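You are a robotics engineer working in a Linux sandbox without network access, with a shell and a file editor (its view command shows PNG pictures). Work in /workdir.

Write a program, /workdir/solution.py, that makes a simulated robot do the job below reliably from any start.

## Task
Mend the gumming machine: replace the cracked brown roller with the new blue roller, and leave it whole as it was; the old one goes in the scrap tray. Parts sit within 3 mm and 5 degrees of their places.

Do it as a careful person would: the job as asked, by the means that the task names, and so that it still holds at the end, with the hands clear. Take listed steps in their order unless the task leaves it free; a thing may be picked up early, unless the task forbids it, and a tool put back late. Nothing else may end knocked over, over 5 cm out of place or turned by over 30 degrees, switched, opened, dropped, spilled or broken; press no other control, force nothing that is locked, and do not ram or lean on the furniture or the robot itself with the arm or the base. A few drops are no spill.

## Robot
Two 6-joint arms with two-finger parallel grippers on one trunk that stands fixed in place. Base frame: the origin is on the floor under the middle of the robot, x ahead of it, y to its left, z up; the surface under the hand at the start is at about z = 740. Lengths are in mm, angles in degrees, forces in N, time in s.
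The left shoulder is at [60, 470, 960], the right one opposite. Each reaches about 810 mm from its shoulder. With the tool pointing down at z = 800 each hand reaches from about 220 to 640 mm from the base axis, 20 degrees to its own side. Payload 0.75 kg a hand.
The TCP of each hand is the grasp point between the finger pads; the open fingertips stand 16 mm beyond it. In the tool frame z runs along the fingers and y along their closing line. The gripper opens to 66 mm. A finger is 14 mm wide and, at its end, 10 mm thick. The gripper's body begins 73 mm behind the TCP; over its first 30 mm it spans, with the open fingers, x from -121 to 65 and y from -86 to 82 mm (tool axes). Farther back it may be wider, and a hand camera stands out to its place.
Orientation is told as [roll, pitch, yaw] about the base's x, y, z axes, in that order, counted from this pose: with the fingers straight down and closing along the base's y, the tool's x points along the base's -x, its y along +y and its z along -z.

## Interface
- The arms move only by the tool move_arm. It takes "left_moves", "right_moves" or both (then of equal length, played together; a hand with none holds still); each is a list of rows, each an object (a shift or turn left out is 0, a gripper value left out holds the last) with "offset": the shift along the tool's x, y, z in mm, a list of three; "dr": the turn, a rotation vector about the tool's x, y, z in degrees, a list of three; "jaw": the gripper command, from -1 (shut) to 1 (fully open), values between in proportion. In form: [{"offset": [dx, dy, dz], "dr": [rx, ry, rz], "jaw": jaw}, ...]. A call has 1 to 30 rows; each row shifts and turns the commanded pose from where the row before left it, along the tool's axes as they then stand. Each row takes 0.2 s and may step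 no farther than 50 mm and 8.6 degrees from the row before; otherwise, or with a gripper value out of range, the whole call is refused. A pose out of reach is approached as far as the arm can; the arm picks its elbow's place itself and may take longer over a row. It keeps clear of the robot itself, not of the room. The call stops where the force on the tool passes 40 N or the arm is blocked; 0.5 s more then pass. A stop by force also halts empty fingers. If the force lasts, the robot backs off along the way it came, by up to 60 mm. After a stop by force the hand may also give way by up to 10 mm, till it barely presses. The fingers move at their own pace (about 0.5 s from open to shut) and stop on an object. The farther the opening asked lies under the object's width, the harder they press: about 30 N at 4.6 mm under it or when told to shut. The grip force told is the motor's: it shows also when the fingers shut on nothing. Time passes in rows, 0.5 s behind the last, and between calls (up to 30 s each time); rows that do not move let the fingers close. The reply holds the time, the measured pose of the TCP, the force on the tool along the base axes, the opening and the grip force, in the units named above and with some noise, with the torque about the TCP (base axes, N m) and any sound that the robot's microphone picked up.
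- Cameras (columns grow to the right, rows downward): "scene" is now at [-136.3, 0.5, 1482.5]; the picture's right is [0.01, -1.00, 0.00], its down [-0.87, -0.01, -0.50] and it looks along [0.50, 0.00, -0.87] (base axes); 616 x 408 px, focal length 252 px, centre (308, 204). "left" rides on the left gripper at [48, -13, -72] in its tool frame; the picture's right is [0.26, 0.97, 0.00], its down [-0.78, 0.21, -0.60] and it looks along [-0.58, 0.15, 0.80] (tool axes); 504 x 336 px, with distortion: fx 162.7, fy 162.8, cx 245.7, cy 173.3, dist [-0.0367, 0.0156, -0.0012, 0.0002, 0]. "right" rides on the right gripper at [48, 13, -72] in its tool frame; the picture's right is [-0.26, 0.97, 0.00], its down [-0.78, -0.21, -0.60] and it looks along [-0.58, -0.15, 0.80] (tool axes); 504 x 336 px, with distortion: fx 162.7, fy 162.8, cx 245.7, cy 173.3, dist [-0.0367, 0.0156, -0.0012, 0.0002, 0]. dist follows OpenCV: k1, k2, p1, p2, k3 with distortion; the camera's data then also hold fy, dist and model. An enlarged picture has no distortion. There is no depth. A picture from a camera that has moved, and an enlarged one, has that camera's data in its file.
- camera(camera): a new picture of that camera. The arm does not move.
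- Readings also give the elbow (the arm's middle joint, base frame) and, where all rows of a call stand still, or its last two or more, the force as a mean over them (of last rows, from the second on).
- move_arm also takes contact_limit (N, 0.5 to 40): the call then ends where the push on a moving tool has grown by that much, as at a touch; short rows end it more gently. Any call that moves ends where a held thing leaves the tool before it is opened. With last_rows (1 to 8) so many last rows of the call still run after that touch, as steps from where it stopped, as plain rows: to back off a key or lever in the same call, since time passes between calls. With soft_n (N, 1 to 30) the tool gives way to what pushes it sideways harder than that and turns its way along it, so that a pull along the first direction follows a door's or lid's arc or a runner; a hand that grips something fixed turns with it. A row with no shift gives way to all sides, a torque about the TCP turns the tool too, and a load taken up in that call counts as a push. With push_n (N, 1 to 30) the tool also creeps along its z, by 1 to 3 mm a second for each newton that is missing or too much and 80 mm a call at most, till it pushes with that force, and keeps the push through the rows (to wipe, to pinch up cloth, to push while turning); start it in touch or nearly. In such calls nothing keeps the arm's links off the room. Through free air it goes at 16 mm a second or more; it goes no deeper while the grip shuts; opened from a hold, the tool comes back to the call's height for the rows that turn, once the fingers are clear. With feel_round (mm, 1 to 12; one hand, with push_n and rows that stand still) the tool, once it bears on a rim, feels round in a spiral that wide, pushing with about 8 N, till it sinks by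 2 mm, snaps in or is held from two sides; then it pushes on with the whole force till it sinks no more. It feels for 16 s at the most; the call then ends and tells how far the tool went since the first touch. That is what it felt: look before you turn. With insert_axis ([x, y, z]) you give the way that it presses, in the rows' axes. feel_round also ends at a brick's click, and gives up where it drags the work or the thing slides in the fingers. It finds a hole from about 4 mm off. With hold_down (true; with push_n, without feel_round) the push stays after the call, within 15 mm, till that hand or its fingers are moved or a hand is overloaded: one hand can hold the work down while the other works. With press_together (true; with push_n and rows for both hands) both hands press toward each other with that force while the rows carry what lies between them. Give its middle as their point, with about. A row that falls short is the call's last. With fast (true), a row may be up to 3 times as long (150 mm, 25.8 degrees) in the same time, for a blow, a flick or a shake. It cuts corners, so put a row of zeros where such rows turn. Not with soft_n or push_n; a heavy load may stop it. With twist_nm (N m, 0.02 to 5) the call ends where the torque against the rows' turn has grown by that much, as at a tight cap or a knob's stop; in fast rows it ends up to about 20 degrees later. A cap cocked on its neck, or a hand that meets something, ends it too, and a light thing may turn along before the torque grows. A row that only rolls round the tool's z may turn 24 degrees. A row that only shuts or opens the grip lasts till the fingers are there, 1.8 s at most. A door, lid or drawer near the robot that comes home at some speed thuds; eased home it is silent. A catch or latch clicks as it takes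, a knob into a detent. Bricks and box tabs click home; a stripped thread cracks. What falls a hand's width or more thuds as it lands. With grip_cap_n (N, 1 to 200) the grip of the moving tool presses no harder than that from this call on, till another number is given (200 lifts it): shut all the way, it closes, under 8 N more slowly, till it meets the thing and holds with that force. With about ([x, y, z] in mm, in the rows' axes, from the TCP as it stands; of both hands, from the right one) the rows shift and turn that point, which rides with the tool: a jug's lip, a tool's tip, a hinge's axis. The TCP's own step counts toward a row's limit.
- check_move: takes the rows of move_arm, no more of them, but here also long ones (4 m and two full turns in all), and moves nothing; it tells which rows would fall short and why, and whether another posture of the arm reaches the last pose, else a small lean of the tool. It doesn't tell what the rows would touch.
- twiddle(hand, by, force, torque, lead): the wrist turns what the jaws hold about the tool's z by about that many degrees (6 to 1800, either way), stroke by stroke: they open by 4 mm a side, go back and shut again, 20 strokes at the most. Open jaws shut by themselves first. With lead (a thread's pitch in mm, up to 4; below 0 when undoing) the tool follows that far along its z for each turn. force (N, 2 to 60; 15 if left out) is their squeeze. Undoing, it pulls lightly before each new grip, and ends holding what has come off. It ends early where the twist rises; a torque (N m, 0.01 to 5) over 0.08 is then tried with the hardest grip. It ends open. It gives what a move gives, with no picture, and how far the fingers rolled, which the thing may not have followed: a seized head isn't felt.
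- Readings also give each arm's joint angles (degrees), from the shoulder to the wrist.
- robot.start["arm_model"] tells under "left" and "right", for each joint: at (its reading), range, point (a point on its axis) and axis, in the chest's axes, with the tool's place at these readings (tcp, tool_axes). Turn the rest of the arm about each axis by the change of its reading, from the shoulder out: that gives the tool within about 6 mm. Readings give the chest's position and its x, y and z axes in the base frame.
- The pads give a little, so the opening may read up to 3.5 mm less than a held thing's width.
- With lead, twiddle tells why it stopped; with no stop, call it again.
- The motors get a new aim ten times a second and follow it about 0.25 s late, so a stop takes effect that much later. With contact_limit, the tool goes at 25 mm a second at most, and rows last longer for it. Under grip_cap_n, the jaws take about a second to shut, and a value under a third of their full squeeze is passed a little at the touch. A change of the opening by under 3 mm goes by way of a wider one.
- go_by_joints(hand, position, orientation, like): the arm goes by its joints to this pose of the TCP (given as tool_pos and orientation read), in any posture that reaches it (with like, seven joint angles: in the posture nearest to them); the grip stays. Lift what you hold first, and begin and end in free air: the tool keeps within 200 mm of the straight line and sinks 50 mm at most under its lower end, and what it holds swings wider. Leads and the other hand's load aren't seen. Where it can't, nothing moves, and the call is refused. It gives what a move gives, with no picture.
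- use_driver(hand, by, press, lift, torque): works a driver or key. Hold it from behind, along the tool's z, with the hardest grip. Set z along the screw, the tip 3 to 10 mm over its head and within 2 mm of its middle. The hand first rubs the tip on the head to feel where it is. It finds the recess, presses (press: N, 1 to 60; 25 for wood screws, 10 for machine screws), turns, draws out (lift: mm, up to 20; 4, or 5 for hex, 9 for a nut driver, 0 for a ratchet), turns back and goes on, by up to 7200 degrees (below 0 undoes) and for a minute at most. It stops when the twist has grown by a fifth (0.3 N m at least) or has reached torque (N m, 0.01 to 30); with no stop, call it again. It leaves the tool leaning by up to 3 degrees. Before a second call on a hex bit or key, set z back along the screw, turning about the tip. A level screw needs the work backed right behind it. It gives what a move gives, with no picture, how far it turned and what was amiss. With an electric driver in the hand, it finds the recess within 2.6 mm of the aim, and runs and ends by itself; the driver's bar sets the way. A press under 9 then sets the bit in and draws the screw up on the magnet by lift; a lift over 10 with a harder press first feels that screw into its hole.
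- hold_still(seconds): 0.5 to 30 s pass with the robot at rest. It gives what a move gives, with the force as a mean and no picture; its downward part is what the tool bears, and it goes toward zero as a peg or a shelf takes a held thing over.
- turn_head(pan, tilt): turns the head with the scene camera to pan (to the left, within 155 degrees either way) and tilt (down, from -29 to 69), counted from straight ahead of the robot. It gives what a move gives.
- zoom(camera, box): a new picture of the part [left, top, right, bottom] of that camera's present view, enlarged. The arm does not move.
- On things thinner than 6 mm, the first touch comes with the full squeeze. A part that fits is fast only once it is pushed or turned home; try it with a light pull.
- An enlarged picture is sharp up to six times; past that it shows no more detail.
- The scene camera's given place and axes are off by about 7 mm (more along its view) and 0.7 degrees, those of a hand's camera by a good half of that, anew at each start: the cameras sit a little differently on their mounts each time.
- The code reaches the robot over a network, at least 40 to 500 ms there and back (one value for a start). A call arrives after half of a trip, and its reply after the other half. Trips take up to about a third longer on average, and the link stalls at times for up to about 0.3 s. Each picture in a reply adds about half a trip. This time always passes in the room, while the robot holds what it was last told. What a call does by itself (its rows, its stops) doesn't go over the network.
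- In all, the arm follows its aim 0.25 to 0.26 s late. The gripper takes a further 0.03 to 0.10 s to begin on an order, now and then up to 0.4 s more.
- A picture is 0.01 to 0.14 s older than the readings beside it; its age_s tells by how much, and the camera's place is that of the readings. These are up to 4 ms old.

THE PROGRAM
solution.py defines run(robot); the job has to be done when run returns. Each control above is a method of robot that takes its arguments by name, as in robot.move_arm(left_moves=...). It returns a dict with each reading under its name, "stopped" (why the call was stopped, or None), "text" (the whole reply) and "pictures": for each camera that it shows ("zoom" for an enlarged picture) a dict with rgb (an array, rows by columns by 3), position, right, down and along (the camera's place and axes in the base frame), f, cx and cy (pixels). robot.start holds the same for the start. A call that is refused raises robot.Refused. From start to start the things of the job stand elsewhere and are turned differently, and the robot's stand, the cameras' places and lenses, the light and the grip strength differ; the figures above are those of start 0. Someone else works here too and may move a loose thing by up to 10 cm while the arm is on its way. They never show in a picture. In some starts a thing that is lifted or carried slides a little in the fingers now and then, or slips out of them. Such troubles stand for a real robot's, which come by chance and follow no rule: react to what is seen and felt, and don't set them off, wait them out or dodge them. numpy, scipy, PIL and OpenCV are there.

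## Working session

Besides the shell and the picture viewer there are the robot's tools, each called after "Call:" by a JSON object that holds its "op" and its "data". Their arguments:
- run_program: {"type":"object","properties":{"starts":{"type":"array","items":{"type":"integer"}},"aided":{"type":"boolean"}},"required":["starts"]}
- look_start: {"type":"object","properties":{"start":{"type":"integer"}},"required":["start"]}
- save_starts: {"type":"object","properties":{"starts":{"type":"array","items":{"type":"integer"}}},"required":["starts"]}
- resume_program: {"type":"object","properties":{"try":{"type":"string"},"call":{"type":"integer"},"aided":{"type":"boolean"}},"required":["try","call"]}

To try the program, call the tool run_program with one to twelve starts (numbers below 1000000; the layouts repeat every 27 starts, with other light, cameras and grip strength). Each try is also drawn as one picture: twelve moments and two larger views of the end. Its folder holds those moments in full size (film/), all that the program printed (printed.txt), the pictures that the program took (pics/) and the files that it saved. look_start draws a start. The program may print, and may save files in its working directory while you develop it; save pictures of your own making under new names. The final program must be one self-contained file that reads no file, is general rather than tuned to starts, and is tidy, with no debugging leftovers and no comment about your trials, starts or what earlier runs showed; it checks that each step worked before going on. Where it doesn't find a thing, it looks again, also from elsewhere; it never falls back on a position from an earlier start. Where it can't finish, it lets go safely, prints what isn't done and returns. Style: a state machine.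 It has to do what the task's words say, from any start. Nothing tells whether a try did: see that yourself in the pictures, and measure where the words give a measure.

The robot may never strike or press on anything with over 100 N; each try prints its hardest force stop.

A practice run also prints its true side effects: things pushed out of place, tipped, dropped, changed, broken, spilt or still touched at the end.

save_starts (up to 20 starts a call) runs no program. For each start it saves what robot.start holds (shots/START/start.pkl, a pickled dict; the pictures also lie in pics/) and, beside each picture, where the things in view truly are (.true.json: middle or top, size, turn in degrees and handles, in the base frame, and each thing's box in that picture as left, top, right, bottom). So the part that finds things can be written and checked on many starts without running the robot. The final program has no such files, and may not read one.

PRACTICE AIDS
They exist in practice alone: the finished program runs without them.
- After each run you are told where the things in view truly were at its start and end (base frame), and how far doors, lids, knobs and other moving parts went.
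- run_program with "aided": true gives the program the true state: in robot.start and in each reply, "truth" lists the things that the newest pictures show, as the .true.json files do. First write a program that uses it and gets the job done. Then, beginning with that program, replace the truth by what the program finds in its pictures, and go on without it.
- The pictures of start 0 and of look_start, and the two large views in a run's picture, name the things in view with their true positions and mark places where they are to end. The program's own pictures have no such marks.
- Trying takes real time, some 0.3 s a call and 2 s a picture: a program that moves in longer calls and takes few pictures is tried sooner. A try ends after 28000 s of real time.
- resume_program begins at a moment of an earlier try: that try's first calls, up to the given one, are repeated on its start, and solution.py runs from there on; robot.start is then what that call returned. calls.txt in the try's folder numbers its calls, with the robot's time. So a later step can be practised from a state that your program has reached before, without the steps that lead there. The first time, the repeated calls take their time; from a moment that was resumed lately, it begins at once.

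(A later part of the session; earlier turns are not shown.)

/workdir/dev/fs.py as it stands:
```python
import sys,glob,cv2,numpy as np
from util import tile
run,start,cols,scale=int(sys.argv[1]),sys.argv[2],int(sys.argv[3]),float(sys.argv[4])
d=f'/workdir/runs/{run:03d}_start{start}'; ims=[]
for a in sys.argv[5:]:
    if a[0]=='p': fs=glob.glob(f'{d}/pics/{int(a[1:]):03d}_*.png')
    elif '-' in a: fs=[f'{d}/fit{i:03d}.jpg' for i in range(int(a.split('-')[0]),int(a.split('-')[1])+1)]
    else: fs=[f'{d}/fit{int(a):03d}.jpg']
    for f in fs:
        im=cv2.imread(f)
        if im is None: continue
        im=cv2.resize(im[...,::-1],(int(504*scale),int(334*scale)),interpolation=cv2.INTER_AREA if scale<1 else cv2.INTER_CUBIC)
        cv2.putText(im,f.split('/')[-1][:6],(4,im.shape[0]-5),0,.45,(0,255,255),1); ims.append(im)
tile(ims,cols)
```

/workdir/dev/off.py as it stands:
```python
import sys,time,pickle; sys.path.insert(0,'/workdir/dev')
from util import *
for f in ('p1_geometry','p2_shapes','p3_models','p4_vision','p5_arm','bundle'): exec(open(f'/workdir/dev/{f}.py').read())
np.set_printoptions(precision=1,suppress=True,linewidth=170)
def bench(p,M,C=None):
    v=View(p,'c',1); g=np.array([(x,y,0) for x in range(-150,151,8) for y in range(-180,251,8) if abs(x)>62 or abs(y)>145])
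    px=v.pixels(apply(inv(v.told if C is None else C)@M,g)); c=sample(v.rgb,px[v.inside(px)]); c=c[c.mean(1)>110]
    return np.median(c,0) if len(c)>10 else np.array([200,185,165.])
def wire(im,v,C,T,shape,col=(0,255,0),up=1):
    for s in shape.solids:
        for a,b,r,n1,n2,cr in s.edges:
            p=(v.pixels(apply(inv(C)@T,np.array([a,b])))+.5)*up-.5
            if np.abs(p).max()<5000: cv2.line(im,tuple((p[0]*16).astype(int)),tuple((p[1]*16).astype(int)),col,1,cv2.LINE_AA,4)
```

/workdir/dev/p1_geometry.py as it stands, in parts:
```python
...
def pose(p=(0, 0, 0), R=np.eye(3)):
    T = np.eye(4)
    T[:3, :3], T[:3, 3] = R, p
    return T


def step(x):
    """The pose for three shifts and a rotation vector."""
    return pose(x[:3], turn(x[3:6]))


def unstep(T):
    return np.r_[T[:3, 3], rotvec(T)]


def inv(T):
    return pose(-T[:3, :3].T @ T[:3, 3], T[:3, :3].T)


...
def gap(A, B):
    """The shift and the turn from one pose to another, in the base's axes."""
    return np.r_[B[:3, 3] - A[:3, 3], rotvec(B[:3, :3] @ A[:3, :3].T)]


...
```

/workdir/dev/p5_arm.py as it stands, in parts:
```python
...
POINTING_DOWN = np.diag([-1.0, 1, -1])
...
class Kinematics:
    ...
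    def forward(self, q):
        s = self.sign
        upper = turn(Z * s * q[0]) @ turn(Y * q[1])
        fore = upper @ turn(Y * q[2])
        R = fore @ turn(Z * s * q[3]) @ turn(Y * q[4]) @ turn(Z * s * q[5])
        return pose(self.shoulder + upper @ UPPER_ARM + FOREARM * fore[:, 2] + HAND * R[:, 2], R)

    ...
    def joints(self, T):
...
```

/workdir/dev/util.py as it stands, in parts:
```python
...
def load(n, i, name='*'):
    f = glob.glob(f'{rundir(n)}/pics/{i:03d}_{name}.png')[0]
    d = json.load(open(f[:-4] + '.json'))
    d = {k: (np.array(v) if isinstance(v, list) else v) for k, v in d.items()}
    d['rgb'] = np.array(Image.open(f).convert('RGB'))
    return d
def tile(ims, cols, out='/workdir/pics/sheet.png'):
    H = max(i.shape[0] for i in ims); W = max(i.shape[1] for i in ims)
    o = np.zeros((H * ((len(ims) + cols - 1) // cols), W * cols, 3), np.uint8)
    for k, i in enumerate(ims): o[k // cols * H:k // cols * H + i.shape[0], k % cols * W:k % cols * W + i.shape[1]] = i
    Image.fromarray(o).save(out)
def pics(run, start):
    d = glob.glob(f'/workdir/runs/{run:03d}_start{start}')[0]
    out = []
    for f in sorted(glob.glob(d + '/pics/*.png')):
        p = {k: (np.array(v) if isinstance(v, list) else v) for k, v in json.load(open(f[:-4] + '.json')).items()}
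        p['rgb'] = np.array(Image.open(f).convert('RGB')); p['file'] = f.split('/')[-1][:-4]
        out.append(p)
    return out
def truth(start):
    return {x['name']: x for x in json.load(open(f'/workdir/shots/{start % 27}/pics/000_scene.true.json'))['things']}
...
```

View /workdir/start0/pics/000_scene.png

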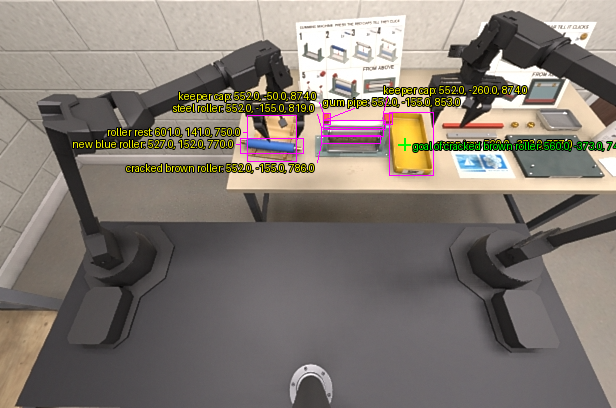

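```bash
cd /workdir; ls runs/005_start1 runs/005_start1/pics runs/004_start2/pics runs/011_start2/pics | head -150; python - <<'E'
import sys; sys.path.insert(0,'dev')
from util import *
for s in range(20):
    t=truth(s)
    f=lambda n:(np.round(t[n]['centre']).astype(int).tolist(),t[n]['yaw']) if n in t else None
    print(s,f('steel roller'),'blue',f('new blue roller'),t.get('new blue roller',{}).get('tilt'),'rest',f('roller rest'),'tray',f('scrap tray'))
E
```

```text
runs/004_start2/pics:
000_left.json
000_left.png
000_right.json
000_right.png
000_scene.json
000_scene.png
005_scene.json
005_scene.png
006_zoom.json
006_zoom.png
007_zoom.json
007_zoom.png
008_zoom.json
008_zoom.png
011_right.json
011_right.png
012_zoom.json
012_zoom.png
017_right.json
017_right.png
018_zoom.json
018_zoom.png
023_right.json
023_right.png
024_zoom.json
024_zoom.png
029_right.json
029_right.png
030_zoom.json
030_zoom.png
036_left.json
036_left.png
037_zoom.json
037_zoom.png
042_left.json
042_left.png
043_zoom.json
043_zoom.png

runs/005_start1:
calls.txt
film
film.png
pics
printed.txt
solution.py

runs/005_start1/pics:
000_left.json
000_left.png
000_right.json
000_right.png
000_scene.json
000_scene.png
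005_scene.json
005_scene.png
006_zoom.json
006_zoom.png
007_zoom.json
007_zoom.png
011_right.json
011_right.png
012_zoom.json
012_zoom.png
015_right.json
015_right.png
016_zoom.json
016_zoom.png
022_zoom.json
022_zoom.png
024_zoom.json
024_zoom.png
028_left.json
028_left.png
029_zoom.json
029_zoom.png
032_left.json
032_left.png
033_zoom.json
033_zoom.png
039_zoom.json
039_zoom.png
041_zoom.json
041_zoom.png

runs/011_start2/pics:
000_left.json
000_left.png
000_right.json
000_right.png
000_scene.json
000_scene.png
003_zoom.json
003_zoom.png
006_zoom.json
006_zoom.png
008_zoom.json
008_zoom.png
015_zoom.json
015_zoom.png
016_zoom.json
016_zoom.png
026_zoom.json
026_zoom.png
027_zoom.json
027_zoom.png
030_zoom.json
030_zoom.png
031_zoom.json
031_zoom.png
035_zoom.json
035_zoom.png
036_zoom.json
036_zoom.png
041_zoom.json
041_zoom.png
048_zoom.json
048_zoom.png
049_zoom.json
049_zoom.png
061_zoom.json
061_zoom.png
062_zoom.json
062_zoom.png
065_zoom.json
065_zoom.png
066_zoom.json
066_zoom.png
071_zoom.json
071_zoom.png
072_zoom.json
072_zoom.png
076_zoom.json
076_zoom.png
079_zoom.json
079_zoom.png
080_zoom.json
080_zoom.png
090_zoom.json
090_zoom.png
091_zoom.json
091_zoom.png
092_zoom.json
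092_zoom.png
093_zoom.json
093_zoom.png
094_zoom.json
094_zoom.png
100_zoom.json
0 ([552, -155, 819], -90.0) blue ([527, 152, 770], -99.0) 0 rest ([601, 141, 750], -99.0) tray ([560, -373, 757], -95.0)
1 ([452, 45, 819], -90.0) blue ([370, 186, 759], -96.0) 79 rest ([468, 353, 750], -96.0) tray ([462, -211, 757], -102.0)
2 ([452, -55, 819], -90.0) blue ([388, 254, 770], -106.0) 0 rest ([460, 233, 750], -106.0) tray ([426, -293, 757], -91.0)
3 ([452, -105, 819], -90.0) blue ([400, 179, 767], 27.0) 10 rest ([463, 178, 750], -79.0) tray ([442, -386, 757], -92.0)
4 ([452, -55, 819], -90.0) blue ([360, 60, 758], 78.0) 0 rest ([423, 267, 750], -75.0) tray ([552, -324, 757], -89.0)
5 ([452, -55, 819], -90.0) blue ([327, 170, 766], 96.0) 7 rest ([399, 278, 750], -91.0) tray ([506, -305, 757], -89.0)
6 ([452, -5, 819], -90.0) blue ([363, 107, 758], -107.0) 0 rest ([423, 299, 750], -83.0) tray ([446, -234, 757], -96.0)
7 ([452, -55, 819], -90.0) blue ([328, 79, 758], -72.0) 0 rest ([465, 181, 750], -97.0) tray ([475, -286, 757], -83.0)
8 ([452, 45, 819], -90.0) blue ([351, 90, 758], 107.0) 0 rest ([437, 373, 750], -80.0) tray ([416, -224, 757], -92.0)
9 ([452, -55, 819], -90.0) blue ([425, 198, 767], -18.0) 0 rest ([446, 228, 750], -108.0) tray ([517, -299, 757], -107.0)
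10 ([452, -5, 819], -90.0) blue ([397, 302, 767], -15.0) 11 rest ([433, 293, 750], -112.0) tray ([492, -292, 757], -87.0)
11 ([452, -55, 819], -90.0) blue ([469, 263, 767], -11.0) 0 rest ([448, 261, 750], -97.0) tray ([430, -303, 757], -82.0)
12 ([452, -55, 819], -90.0) blue ([472, 117, 758], -180.0) 0 rest ([510, 267, 750], -87.0) tray ([427, -281, 757], -100.0)
13 ([452, -105, 819], -90.0) blue ([388, 167, 767], -156.0) 11 rest ([412, 149, 750], -72.0) tray ([454, -395, 757], -88.0)
14 ([452, -5, 819], -90.0) blue ([521, 183, 758], -156.0) 101 rest ([426, 291, 750], -75.0) tray ([430, -256, 757], -104.0)
15 ([452, -155, 819], -90.0) blue ([343, -39, 761], -117.0) 11 rest ([443, 118, 750], -106.0) tray ([440, -378, 757], -94.0)
16 ([452, -105, 819], -90.0) blue ([419, 235, 770], -106.0) 0 rest ([491, 214, 750], -106.0) tray ([450, -352, 757], -91.0)
17 ([402, -5, 819], -90.0) blue ([452, 314, 767], 175.0) 0 rest ([421, 308, 750], -96.0) tray ([413, -282, 757], -90.0)
18 ([452, -5, 819], -90.0) blue ([454, 225, 767], 24.0) 0 rest ([470, 246, 750], -73.0) tray ([500, -231, 757], -92.0)
19 ([452, -105, 819], -90.0) blue ([367, 178, 770], -74.0) 0 rest ([440, 198, 750], -74.0) tray ([441, -331, 757], -90.0)
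```

```bash
cd /workdir/dev; python - <<'E'
from util import *
ims=[]
for s in (1,3,10,17):
    P=pics(5,s)
    ims+=[p['rgb'] for p in P if p['file'] in('005_scene','006_zoom')]
tile(ims,2)
E
```

```text
(no output)
```

View /workdir/pics/sheet.png

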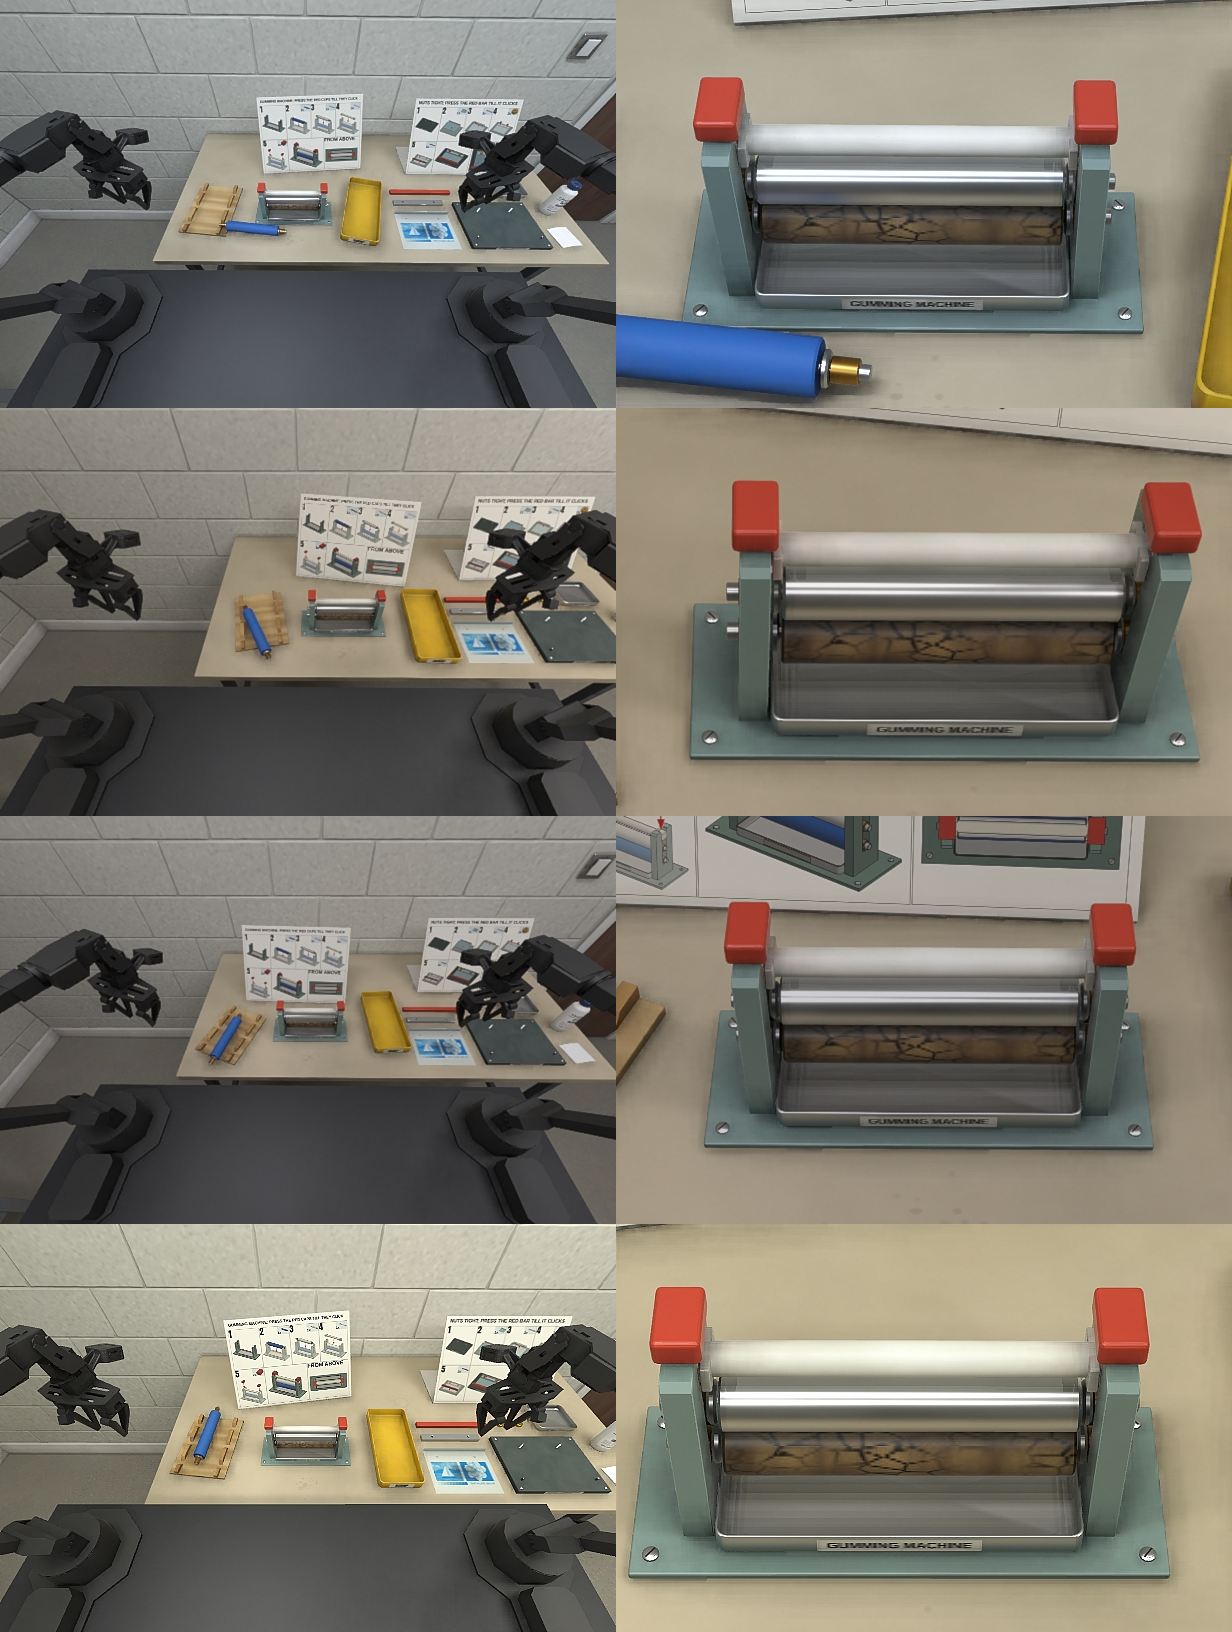

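```bash
cd /workdir/dev; ls ../runs/011_start2/*.jpg | wc -l; python fs.py 11 2 4 0.75 0-27
```

```text
39
```

View /workdir/pics/sheet.png

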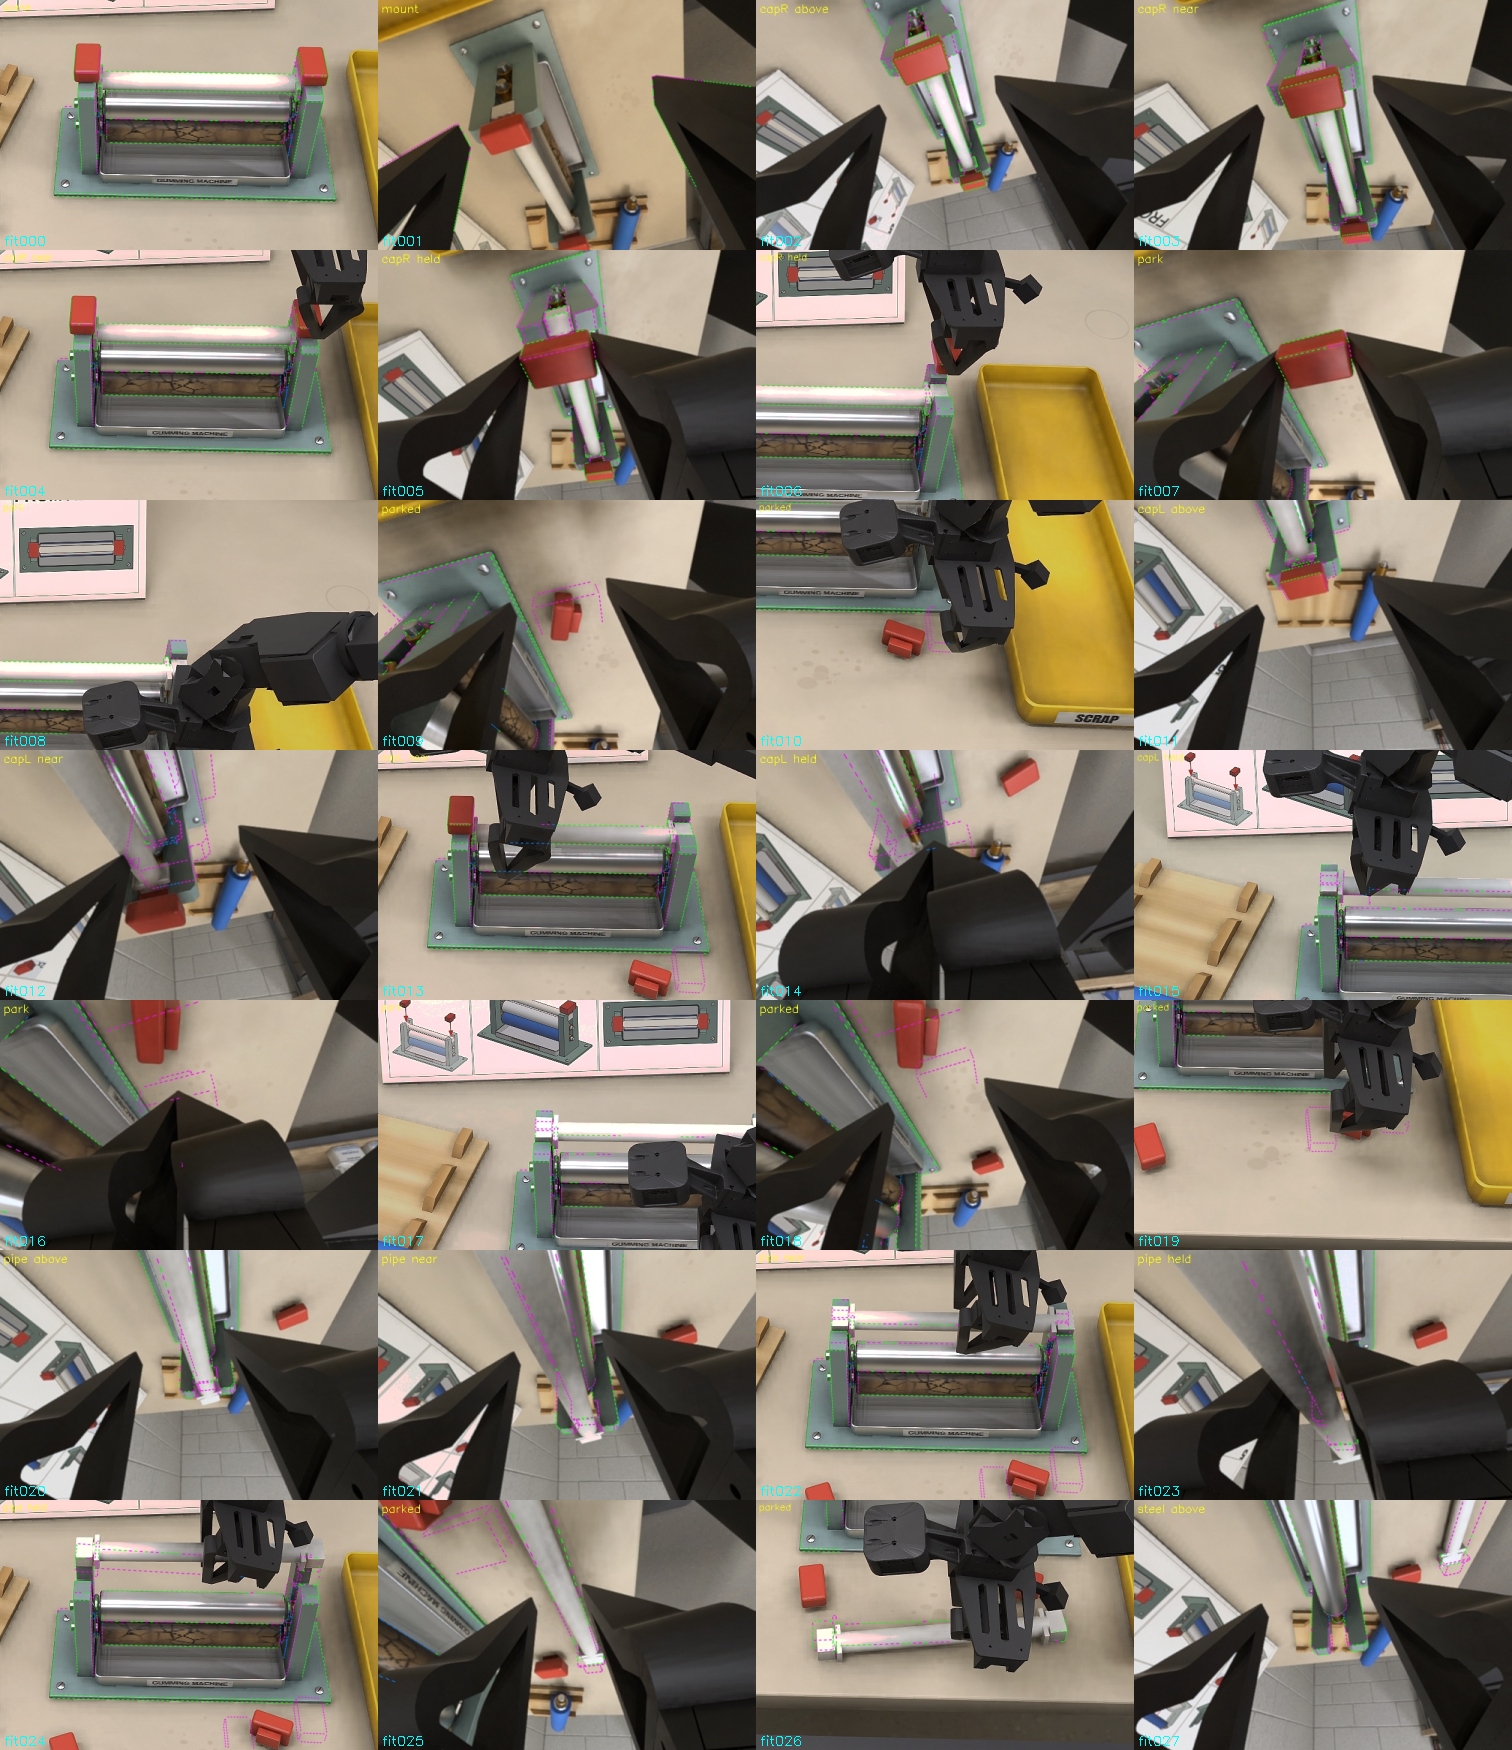

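```bash
cd /workdir/dev; cat > a18.py <<'E'
exec(open('/workdir/dev/off.py').read())
def readpose(r,side): return pose(r[side+'_tool_pos'],Rotation.from_euler('xyz',r[side+'_orientation'],degrees=True).as_matrix()@POINTING_DOWN)
K=Kinematics('right')
def jac(q):
    T=K.forward(q); return np.array([gap(T,K.forward(q+d)) for d in np.eye(6)*.01]).T*100
rows=[]
for run in (11,12):
    log=pickle.load(open(f'/workdir/runs/{run:03d}_start2/log.pkl','rb'))[0]
    st=pickle.load(open('/workdir/shots/2/start.pkl','rb')); aim=readpose(st,'right')
    for i,(n,kw,r) in enumerate(log):
        if n!='move_arm' or 'right_moves' not in kw: continue
        for row in kw['right_moves']: aim=aim@step(np.r_[row['offset'],row['dr']])
        R=readpose(r,'right'); q=K.joints(R); dq=K.joints(aim)-q
        if r['stopped']: aim=R
        J=jac(q); J=np.vstack([J[:3]*180/np.pi/1000,J[3:]])
        tau=J.T@np.r_[r['right_ft_force'],r['right_moment']]
        rows.append((run,i,q,dq,tau,np.array(r['right_ft_force']),r['stopped'],R[:3,3],r['right_opening']))
ok=[r for r in rows if not r[6]]
DQ=np.radians([r[3] for r in ok]); TAU=np.array([r[4] for r in ok])
for j in range(6):
    A=np.c_[DQ[:,j],np.ones(len(DQ))]; w=np.ones(len(A))
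    for _ in range(10):
        c=np.linalg.lstsq(A*w[:,None],TAU[:,j]*w,rcond=None)[0]; e=TAU[:,j]-A@c; w=1/np.sqrt(1+(e/np.median(abs(e))/2)**2)
    print(j,'K %.1f c %.2f  res %.2f  std %.2f'%(c[0],c[1],np.median(abs(e)),TAU[:,j].std()))
for r in rows:
    if r[0]==11 and r[1]>100 or r[0]==12 and r[1]>4: print(r[0],r[1],'bend %.0f'%(r[2][2]-11.2),'p',r[7].round(0),'dq',r[3],'tau',r[4],'F',r[5],r[8],(r[6] or '')[:20])
E
python a18.py | cut -c1-190
```

```text
0 K -67.2 c 0.17  res 0.20  std 0.57
1 K -106.9 c -0.11  res 0.70  std 2.54
2 K -73.5 c -0.26  res 0.68  std 1.35
3 K 1.5 c 0.01  res 0.09  std 0.18
4 K -45.5 c 0.17  res 0.42  std 1.02
5 K -6.6 c 0.03  res 0.04  std 0.10
11 104 bend 68 p [ 554. -116.  842.] dq [ 0.2 10.   0.1 -4.4 -9.1  4. ] tau [-0.4  1.2  1.7  0.   0.8 -0. ] F [-3.  -3.1 -1.2] 29.4 stopped in row 12 (r
11 105 bend 68 p [ 554. -117.  841.] dq [  0.4  12.8  -1.7  -4.8 -11.9   4.8] tau [ 0.5 -2.  -1.1  0.2  0.1 -0. ] F [0.2 1.  4.5] 29.4 stopped in row 6 (ri
11 106 bend 68 p [ 554. -118.  841.] dq [ 0.   0.  -0.  -0.2 -0.   0. ] tau [ 0.2 -0.6 -0.2 -0.   0.1 -0.1] F [-0.3  0.   1.5] 41.3 
11 107 bend 69 p [ 554. -117.  842.] dq [ 0.6  6.7 -1.9 -1.2 -4.9  0.8] tau [-0.  -0.9  0.2  0.2  0.5  0.1] F [-2.1 -1.5  2.6] 41.3 stopped in row 4 (ri
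11 110 bend 58 p [ 559. -115.  942.] dq [ 0.4 -1.1 -0.1  0.  -0.2 -0.1] tau [-0.7  2.3  1.4 -0.   0.3  0. ] F [ 0.9 -0.6 -3.9] 41.3 
11 111 bend 58 p [452. -61. 870.] dq [ 0.2  0.7  0.5  0.8 -0.2 -0.7] tau [ 0.  -1.1 -0.8  0.  -0.2  0.1] F [0.6 0.9 1.8] 60.0 
11 113 bend 62 p [449. -59. 796.] dq [-0.3  0.5  0.8  0.7  0.  -0.7] tau [ 0.9 -2.1 -1.9  0.3 -0.6  0. ] F [1.  3.4 3.2] 60.0 
11 114 bend 62 p [448. -59. 794.] dq [-0.1  0.1  0.8  0.1  0.1 -0. ] tau [ 0.8 -1.9 -2.5  0.2 -1.   0. ] F [3.6 6.  2.1] 60.0 
11 115 bend 62 p [447. -59. 794.] dq [-0.3  0.2  0.4  0.3  0.4  0.4] tau [ 0.3 -1.5 -1.8 -0.  -0.7 -0.2] F [3.1 3.6 1.7] 60.0 
11 116 bend 62 p [447. -59. 794.] dq [-0.2  0.2  0.4 -0.   0.5  0.7] tau [ 0.3 -1.4 -1.7 -0.  -0.6 -0.1] F [3.  3.7 1.7] 60.0 
11 117 bend 62 p [447. -60. 793.] dq [-0.2  0.1  0.6  0.2  0.3  0.6] tau [ 0.9  0.1 -0.1  0.1  0.  -0.2] F [ 0.   1.8 -0.2] 60.0 
11 120 bend 62 p [445. -59. 774.] dq [-0.3  0.6 -0.5  0.6 -0.1 -0.2] tau [1.1 0.5 2.4 0.2 1.7 0.1] F [-7.  -4.6  2. ] 60.0 
11 121 bend 62 p [448. -59. 774.] dq [-0.1  0.2 -0.1  0.2  0.3  0.6] tau [ 0.1 -0.1 -0.  -0.   0.  -0.1] F [-0.1  0.1  0.1] 60.0 
11 122 bend 62 p [447. -59. 774.] dq [-0.2  0.2 -0.1  0.5  0.2 -0.2] tau [0.4 0.7 1.7 0.1 1.  0.1] F [-4.5 -3.5  0.4] 60.0 
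11 123 bend 62 p [447. -59. 774.] dq [-0.2  0.2 -0.1  0.5  0.2 -0.2] tau [0.7 0.4 1.5 0.1 0.9 0. ] F [-4.6 -3.   0.9] 35.4 
11 124 bend 62 p [447. -59. 774.] dq [-0.3 -1.8 -0.1  0.2  1.2  0.6] tau [ 0.3  3.7 -0.6  0.  -1.8 -0.3] F [  7.    7.3 -10.5] 35.4 
11 125 bend 58 p [450. -62. 810.] dq [-0.1 -7.3 -1.9 -0.6  5.9  1.6] tau [-0.7  0.9  0.8 -0.2  0.3  0.1] F [-0.2 -1.8 -1.1] 35.4 stopped in row 12 (r
11 131 bend 65 p [440. -98. 888.] dq [-19.7 -22.4  20.3 -10.2  15.4 -11.9] tau [-0.1  2.2  3.1 -0.4  1.3 -0.2] F [-4.9 -5.6 -3.7] 35.1 stopped in row 7 (ri
12 6 bend 83 p [ 329. -112.  767.] dq [ 0.5  0.9 -0.1  0.1 -0.   0.2] tau [-0.  -1.1 -0.9 -0.1 -0.2 -0.1] F [0.8 0.8 2.1] 0.1 
12 8 bend 83 p [ 330. -112.  761.] dq [-0.1  0.7  0.2  0.2  0.1 -0. ] tau [ 0.1 -1.  -0.6  0.   0.   0.1] F [-0.2  0.5  2.3] 0.1 
12 9 bend 83 p [ 329. -113.  757.] dq [-0.1  0.8 -0.   0.1  0.1  0.2] tau [ 0.1 -1.  -0.4 -0.1  0.1 -0. ] F [-0.1  0.1  2.4] 0.1 
12 10 bend 83 p [ 329. -113.  754.] dq [-0.1  0.8 -0.1  0.1  0.1  0.1] tau [ 0.5 -1.1 -0.6  0.1  0.   0.1] F [-0.9  0.8  2.6] 0.1 
12 11 bend 83 p [ 329. -114.  752.] dq [-0.1  0.9 -0.1  0.  -0.1  0.3] tau [ 0.1 -2.7 -0.3 -0.   0.8  0. ] F [-2.  -2.   7.6] 0.1 
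12 12 bend 83 p [ 329. -114.  752.] dq [-0.   1.3 -0.1 -0.  -0.5  0.4] tau [-0.2 -4.4  0.7 -0.   2.   0. ] F [-5.1 -7.3 14.1] 0.1 
12 13 bend 83 p [ 329. -114.  752.] dq [-0.   1.7 -0.1 -0.1 -0.8  0.5] tau [ 0.1 -6.1  0.6  0.1  2.5  0. ] F [-7.1 -8.9 19.3] 0.1 
12 14 bend 83 p [ 329. -114.  752.] dq [-0.   2.1 -0.1 -0.2 -1.2  0.5] tau [ 0.2 -8.3  0.  -0.1  3.  -0.1] F [-7.7 -9.6 25. ] 0.1 
12 15 bend 83 p [ 329. -114.  752.] dq [-0.   2.5 -0.2 -0.2 -1.6  0.6] tau [ 0.1 -9.1  1.6 -0.   4.3 -0. ] F [-11.4 -14.9  29.8] 0.1 
12 16 bend 83 p [ 329. -114.  752.] dq [-0.1  2.8 -0.2 -0.2 -2.1  0.5] tau [0.2 0.9 1.3 0.2 0.5 0.1] F [-2.4 -2.3 -0.7] 0.1 stopped in row 1 (ri
12 17 bend 83 p [ 329. -115.  782.] dq [ 0.2 -0.8 -0.5  0.1  0.5  0.2] tau [-0.3  1.4  0.2 -0.1 -0.4 -0. ] F [ 1.7  0.9 -4. ] 0.1 
12 18 bend 71 p [ 334. -114.  954.] dq [-0.1 -0.5 -1.2  0.   0.9  0.2] tau [ 0.3  1.4  0.5  0.3 -0.3  0.1] F [ 0.   1.4 -3.2] 0.1 
12 19 bend 53 p [ 462. -161.  930.] dq [ 0.2  0.5  0.2 -0.1  0.1  0.1] tau [ 0.1 -1.2 -1.  -0.1 -0.2  0.1] F [1.1 1.2 2.4] 65.5 
12 21 bend 57 p [ 459. -158.  906.] dq [ 0.6  0.7  0.1 -0.6  0.3  0.9] tau [-0.3 -1.2 -0.9 -0.2 -0.1 -0.1] F [1.4 0.2 2.5] 65.5 
12 22 bend 57 p [ 459. -159.  906.] dq [ 0.4  0.3 -0.3 -0.4  0.3  0.5] tau [-0.2 -0.1  0.5 -0.1  0.4 -0.1] F [-1.5 -1.8  0.4] 65.5 
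12 24 bend 59 p [ 460. -158.  887.] dq [ 0.4  0.6  0.2 -0.5  0.2 -0.3] tau [ 0.  -1.4 -0.9 -0.  -0.   0.1] F [0.3 0.6 2.8] 65.5 
12 25 bend 59 p [ 460. -159.  887.] dq [ 0.5  0.3 -0.1 -0.4  0.2 -0.1] tau [ 0.4 -0.7 -0.6  0.2 -0.1  0.1] F [0.1 1.2 1.3] 65.5 
12 26 bend 59 p [ 460. -159.  887.] dq [ 0.4  0.3 -0.1 -0.2  0.2 -0.1] tau [-0.6 -1.3 -0.8 -0.2 -0.   0.1] F [ 1.1 -0.4  2.5] 37.1 
12 27 bend 59 p [ 459. -160.  886.] dq [-0.  -0.8 -0.2 -0.1  0.2  0.1] tau [ 0.4  0.8 -0.   0.1 -0.5  0. ] F [ 0.7  1.5 -2.1] 37.1 
12 28 bend 58 p [ 460. -160.  889.] dq [ 0.1 -0.9 -0.8 -0.1  0.4  0.6] tau [-0.2  1.6  0.6 -0.1 -0.4 -0.1] F [ 1.3  0.3 -3.5] 37.1 
12 29 bend 58 p [ 459. -160.  891.] dq [ 0.1 -0.9 -0.8 -0.4  0.5  0.5] tau [ 0.2  1.7  0.9  0.1 -0.1 -0. ] F [-0.4  0.2 -3.6] 37.1 
12 30 bend 58 p [ 459. -160.  894.] dq [ 0.  -0.8 -0.9 -0.2  0.4  0.7] tau [-0.2  1.   0.2 -0.1 -0.4 -0. ] F [ 1.3  0.3 -2.4] 37.1 
12 31 bend 58 p [ 459. -160.  894.] dq [ 0.1 -0.7 -1.2 -0.2  0.8  0.7] tau [ 0.2  1.8  0.8  0.1 -0.3 -0. ] F [ 0.4  0.6 -3.7] 37.1 
12 32 bend 57 p [ 459. -159.  898.] dq [ 0.  -1.  -0.7 -0.3  0.3  0.7] tau [ 0.   1.8  1.1  0.1 -0.   0. ] F [-0.6 -0.4 -3.6] 37.1 
12 33 bend 57 p [ 459. -159.  907.] dq [ 0.1 -0.8 -1.  -0.2  0.7  0.7] tau [ 0.   1.7  0.8  0.1 -0.2 -0.1] F [ 0.7  0.4 -3.5] 37.1 
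12 36 bend 61 p [ 457. -162.  895.] dq [-0.2 -0.9  0.   0.   0.2 -0.1] tau [ 0.4 -0.5 -2.7  0.  -1.9  0.1] F [ 7.1  6.9 -0.1] 37.1 
12 37 bend 62 p [ 456. -164.  895.] dq [ 0.1 -1.  -0.4 -0.5 -0.   0.7] tau [-0.4  1.4  0.6 -0.1 -0.2 -0.1] F [ 1.  -0.4 -3. ] 37.1 
12 38 bend 61 p [ 458. -162.  898.] dq [ 0.  -0.5 -0.9 -0.3  0.3  0.6] tau [ 0.3  1.4  1.2  0.2  0.3 -0.1] F [-1.7 -0.8 -2.7] 37.1 
12 39 bend 62 p [ 457. -162.  893.] dq [-0.2  0.7 -0.2 -0.2  0.3 -0.2] tau [ 0.4 -0.6 -0.7  0.2 -0.2  0.1] F [0.6 1.5 1. ] 37.1 
12 40 bend 62 p [ 457. -162.  890.] dq [-0.2  0.7  0.  -0.1  0.  -0.2] tau [-0.  -1.  -0.5  0.   0.   0.1] F [0.  0.1 2. ] 37.1 
12 41 bend 62 p [ 458. -161.  886.] dq [-0.2  0.6  0.3 -0.1  0.1 -0.3] tau [ 0.3 -1.9 -1.4 -0.  -0.2  0. ] F [0.8 1.5 3.8] 37.1 
12 42 bend 63 p [ 458. -161.  885.] dq [-0.2  0.8  0.3 -0.3 -0.  -0.1] tau [ 0.3 -4.  -2.9 -0.  -0.5  0.1] F [1.7 2.4 7.6] 37.1 
12 43 bend 63 p [ 458. -161.  885.] dq [-0.1  1.   0.5 -0.4 -0.3  0. ] tau [-0.1 -4.1 -1.9 -0.1  0.4  0.1] F [-1.2 -1.   8.7] 37.1 
12 44 bend 63 p [ 458. -161.  885.] dq [-0.1  1.2  0.6 -0.5 -0.7  0.1] tau [ 0.2 -5.1 -1.6 -0.1  1.2  0.1] F [-4.4 -2.5 11.3] 37.1 
12 45 bend 63 p [ 458. -161.  884.] dq [-0.1  1.4  0.8 -0.5 -1.1  0.2] tau [ 0.4 -7.5 -2.8 -0.1  1.4  0.1] F [-4.6 -2.2 16.5] 37.1 
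12 46 bend 63 p [ 458. -161.  884.] dq [-0.1  1.7  0.9 -0.4 -1.4  0.2] tau [-0.1 -8.9 -3.7 -0.2  1.5  0. ] F [-3.3 -2.6 19.6] 37.1 
12 47 bend 63 p [ 458. -161.  884.] dq [-0.1  2.   1.1 -0.5 -1.7  0.3] tau [ -0.4 -10.4  -4.3  -0.2   1.8   0. ] F [-3.9 -3.7 23. ] 37.1 
12 48 bend 63 p [ 458. -161.  884.] dq [-0.1  0.4  0.2 -0.2  0.  -0. ] tau [ 0.6 -1.6 -0.3 -0.   0.5  0. ] F [-2.8 -0.5  3.5] 37.1 
12 49 bend 63 p [ 458. -161.  884.] dq [-0.1  0.4  0.2 -0.1  0.  -0.1] tau [-0.3 -0.8 -0.2 -0.1  0.2  0. ] F [-0.4 -1.   1.7] 54.9 
12 50 bend 59 p [ 458. -164.  924.] dq [-0.2 -0.6 -1.4 -0.4  0.7  0.6] tau [ 0.2  1.3  0.8  0.2  0.  -0.1] F [-0.6 -0.1 -2.6] 54.9 
```

```bash
cd /workdir/dev; python - <<'E'
exec(open('/workdir/dev/off.py').read())
log,fits=pickle.load(open(f'/workdir/runs/011_start2/log.pkl','rb'))
for i in (124,125):
    n,kw,r=log[i]; print(len(kw['right_moves']),np.cumsum([x['offset'] for x in kw['right_moves']],0)[[0,-1]]); print(r['text'][:700])
for t,v,fr in fits:
    if 'brown' in t: print(t, unstep(inv(fr['frame'])@fr['right body']), unstep(inv(fr['frame'])@fr['brown']), (inv(fr['frame'])@fr['right body'])[:3,2])
E
python fs.py 11 2 3 1 32-38; grep -n -i -E "force|side|touch" ../runs/011_start2/printed.txt | tail -5
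```

```text
2 [[ -4.5  -4.  -13.4]
 [ -3.9  -5.6 -18.5]]
time: 154.8
left_tool_pos: [247.7, 403.5, 1051.0]
left_orientation: [-0.4, -1.2, -20.1]
left_ft_force: [0.0, 0.7, -0.2]
left_moment: [-0.01, -0.02, 0.0]
left_opening: 66.1
left_grasp_force: 0.1
left_joint angles: [19.0, -31.2, 0.0, 120.6, 0.4, 89.6, -1.1]
left_elbow: [-38.3, 500.9, 1245.3]
right_tool_pos: [446.6, -59.4, 774.0]
right_orientation: [-8.4, -9.8, 99.5]
right_ft_force: [7.0, 7.3, -10.5]
right_moment: [0.41, -0.04, 0.35]
right_opening: 35.4
right_grasp_force: 33.0
right_joint angles: [45.7, 47.4, 0.0, 72.7, 3.8, 47.4, -55.4]
right_elbow: [240.8, -281.4, 1120.8]
right joints allow a turn about the tool's z of: [230.0, -120.0]
chest position: [0.3, 0.0, 960.2]
chest axes: [[1.0, 0.0,
14 [[  0.9   1.3   3.2]
 [-15.3 -19.4 -93.7]]
time: 157.8
left_tool_pos: [247.7, 403.4, 1051.0]
left_orientation: [-0.4, -1.2, -20.1]
left_ft_force: [-0.4, -0.1, 0.7]
left_moment: [0.01, -0.02, -0.01]
left_opening: 66.1
left_grasp_force: 0.0
left_joint angles: [19.0, -31.2, 0.0, 120.6, 0.4, 89.6, -1.1]
left_elbow: [-38.3, 500.9, 1245.3]
right_tool_pos: [449.6, -61.9, 809.6]
right_orientation: [-6.9, -8.1, 97.5]
right_ft_force: [-0.2, -1.8, -1.1]
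right_moment: [-0.02, 0.02, -0.09]
right_opening: 35.4
right_grasp_force: 33.9
right_joint angles: [45.6, 45.2, 0.0, 69.1, 2.4, 55.4, -52.7]
right_elbow: [238.4, -286.7, 1130.8]
right joints allow a turn about the tool's z of: [220.0, -120.0]
chest position: [0.1, -0.1, 960.2]
chest axes: [[1.0,
brown above [   1.   -11.1  141.4 -116.3  114.4   12.1] [ 0.  0. 46.  0.  0.  0.] [ 0.1  0.3 -0.9]
brown near [  -1.   -12.2   66.  -116.4  114.2   12.4] [ 0.  0. 46.  0.  0.  0.] [ 0.1  0.3 -0.9]
brown held [  -0.7  -12.2   81.1 -117.1  117.2   13.5] [-0.1 -1.6 81.1  3.7  1.8 -0.7] [ 0.1  0.3 -1. ]
12:down 31.3 F [-3.1 -0.1  4.3] op 36.8 33.2 stopped in row 5 (right hand): the force on the tool passed its limit at 41 N (the readings are from after the stop); the commanded pose is now the measured one None 
17:pull5 10.6 F [-4.6 -6.4 -1.4] op 15.5 33.1 stopped in row 4 (right hand): the force on the tool passed its limit at 40 N (the readings are from after the stop); the commanded pose is now the measured one None 
31:down 12.6 F [-2.4 -2.   1.9] op 16.5 32.8 stopped in row 6 (right hand): the force on the tool passed its limit at 44 N (the readings are from after the stop); the commanded pose is now the measured one None 
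39:down 98.5 F [0.2 1.  4.5] op 29.4 33.2 stopped in row 6 (right hand): the force on the tool passed its limit at 44 N (the readings are from after the stop); the commanded pose is now the measured one None 
45:pull104 34.4 F [-0.2 -1.8 -1.1] op 35.4 33.9 stopped in row 12 (right hand): the force on the tool passed its limit at 40 N (the readings are from after the stop); the commanded pose is now the measured one None 
```

View /workdir/pics/sheet.png

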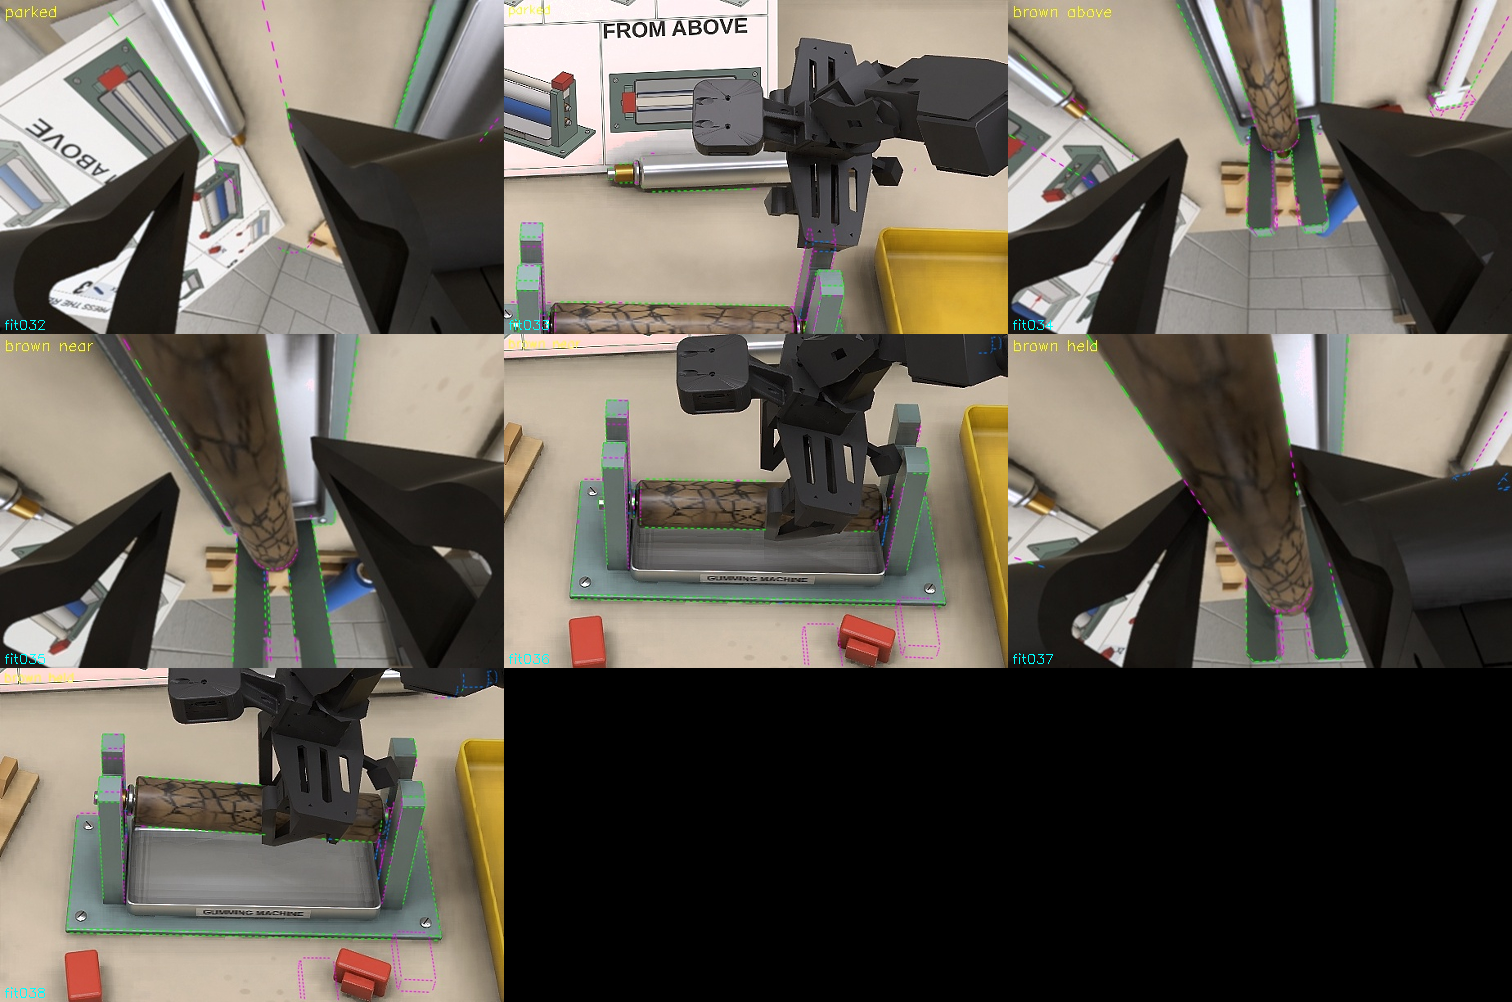

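```bash
cd /workdir/dev; cat a16.py | head -40; python - <<'E'
from util import *
P=pics(4,2)
ims=[cv2.resize(p['rgb'],(504,336)) for p in P if p['file'][4:] in('zoom',)]
tile(ims,3); print([p['file'] for p in P if p['file'][4:]=='zoom'])
E
```

```text
exec(open('/workdir/dev/off.py').read())
items=[]
for d,*r in pickle.load(open('/tmp/items.pkl','rb')):
    v=View.__new__(View); v.__dict__=d; items.append([v,*r])
D=dict(D0); keys='px py pz yi yo xo xi xs ledge top co coz seat capx capy cap0 cap1 capr plx ply rl col colr bur shr pr fx fz f0 f1 bx bz by'.split()
for it in range(3):
    S=models(D); fits=[]
    for item in items:
        v,C,M,names=item
        F=Fit([v],{k:S[k] for k in names},names,(lambda C,M,names:lambda x:{**{k:M@SEAT[k] for k in names},'c':C@step(x)})(C,M,names),[1.5,1.5,2.5,.3,.3,.3],False); item[1]=F.frames['c']; fits.append(F)
    D,sd=bundle(fits,models,D,keys,1.0); print(np.mean([F.support['frame'] for F in fits]))
print(' '.join('%s=%.1f(%.2f)'%(k,D[k],sd[k]) for k in keys))
ims=[]
for k in (1,2,3,6,9,13): F=fits[k]; F.refine(); ims.append(cv2.resize(draw(F,0,1.25),(630,415)))
tile(ims,3)
['006_zoom', '007_zoom', '008_zoom', '012_zoom', '018_zoom', '024_zoom', '030_zoom', '037_zoom', '043_zoom']
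```

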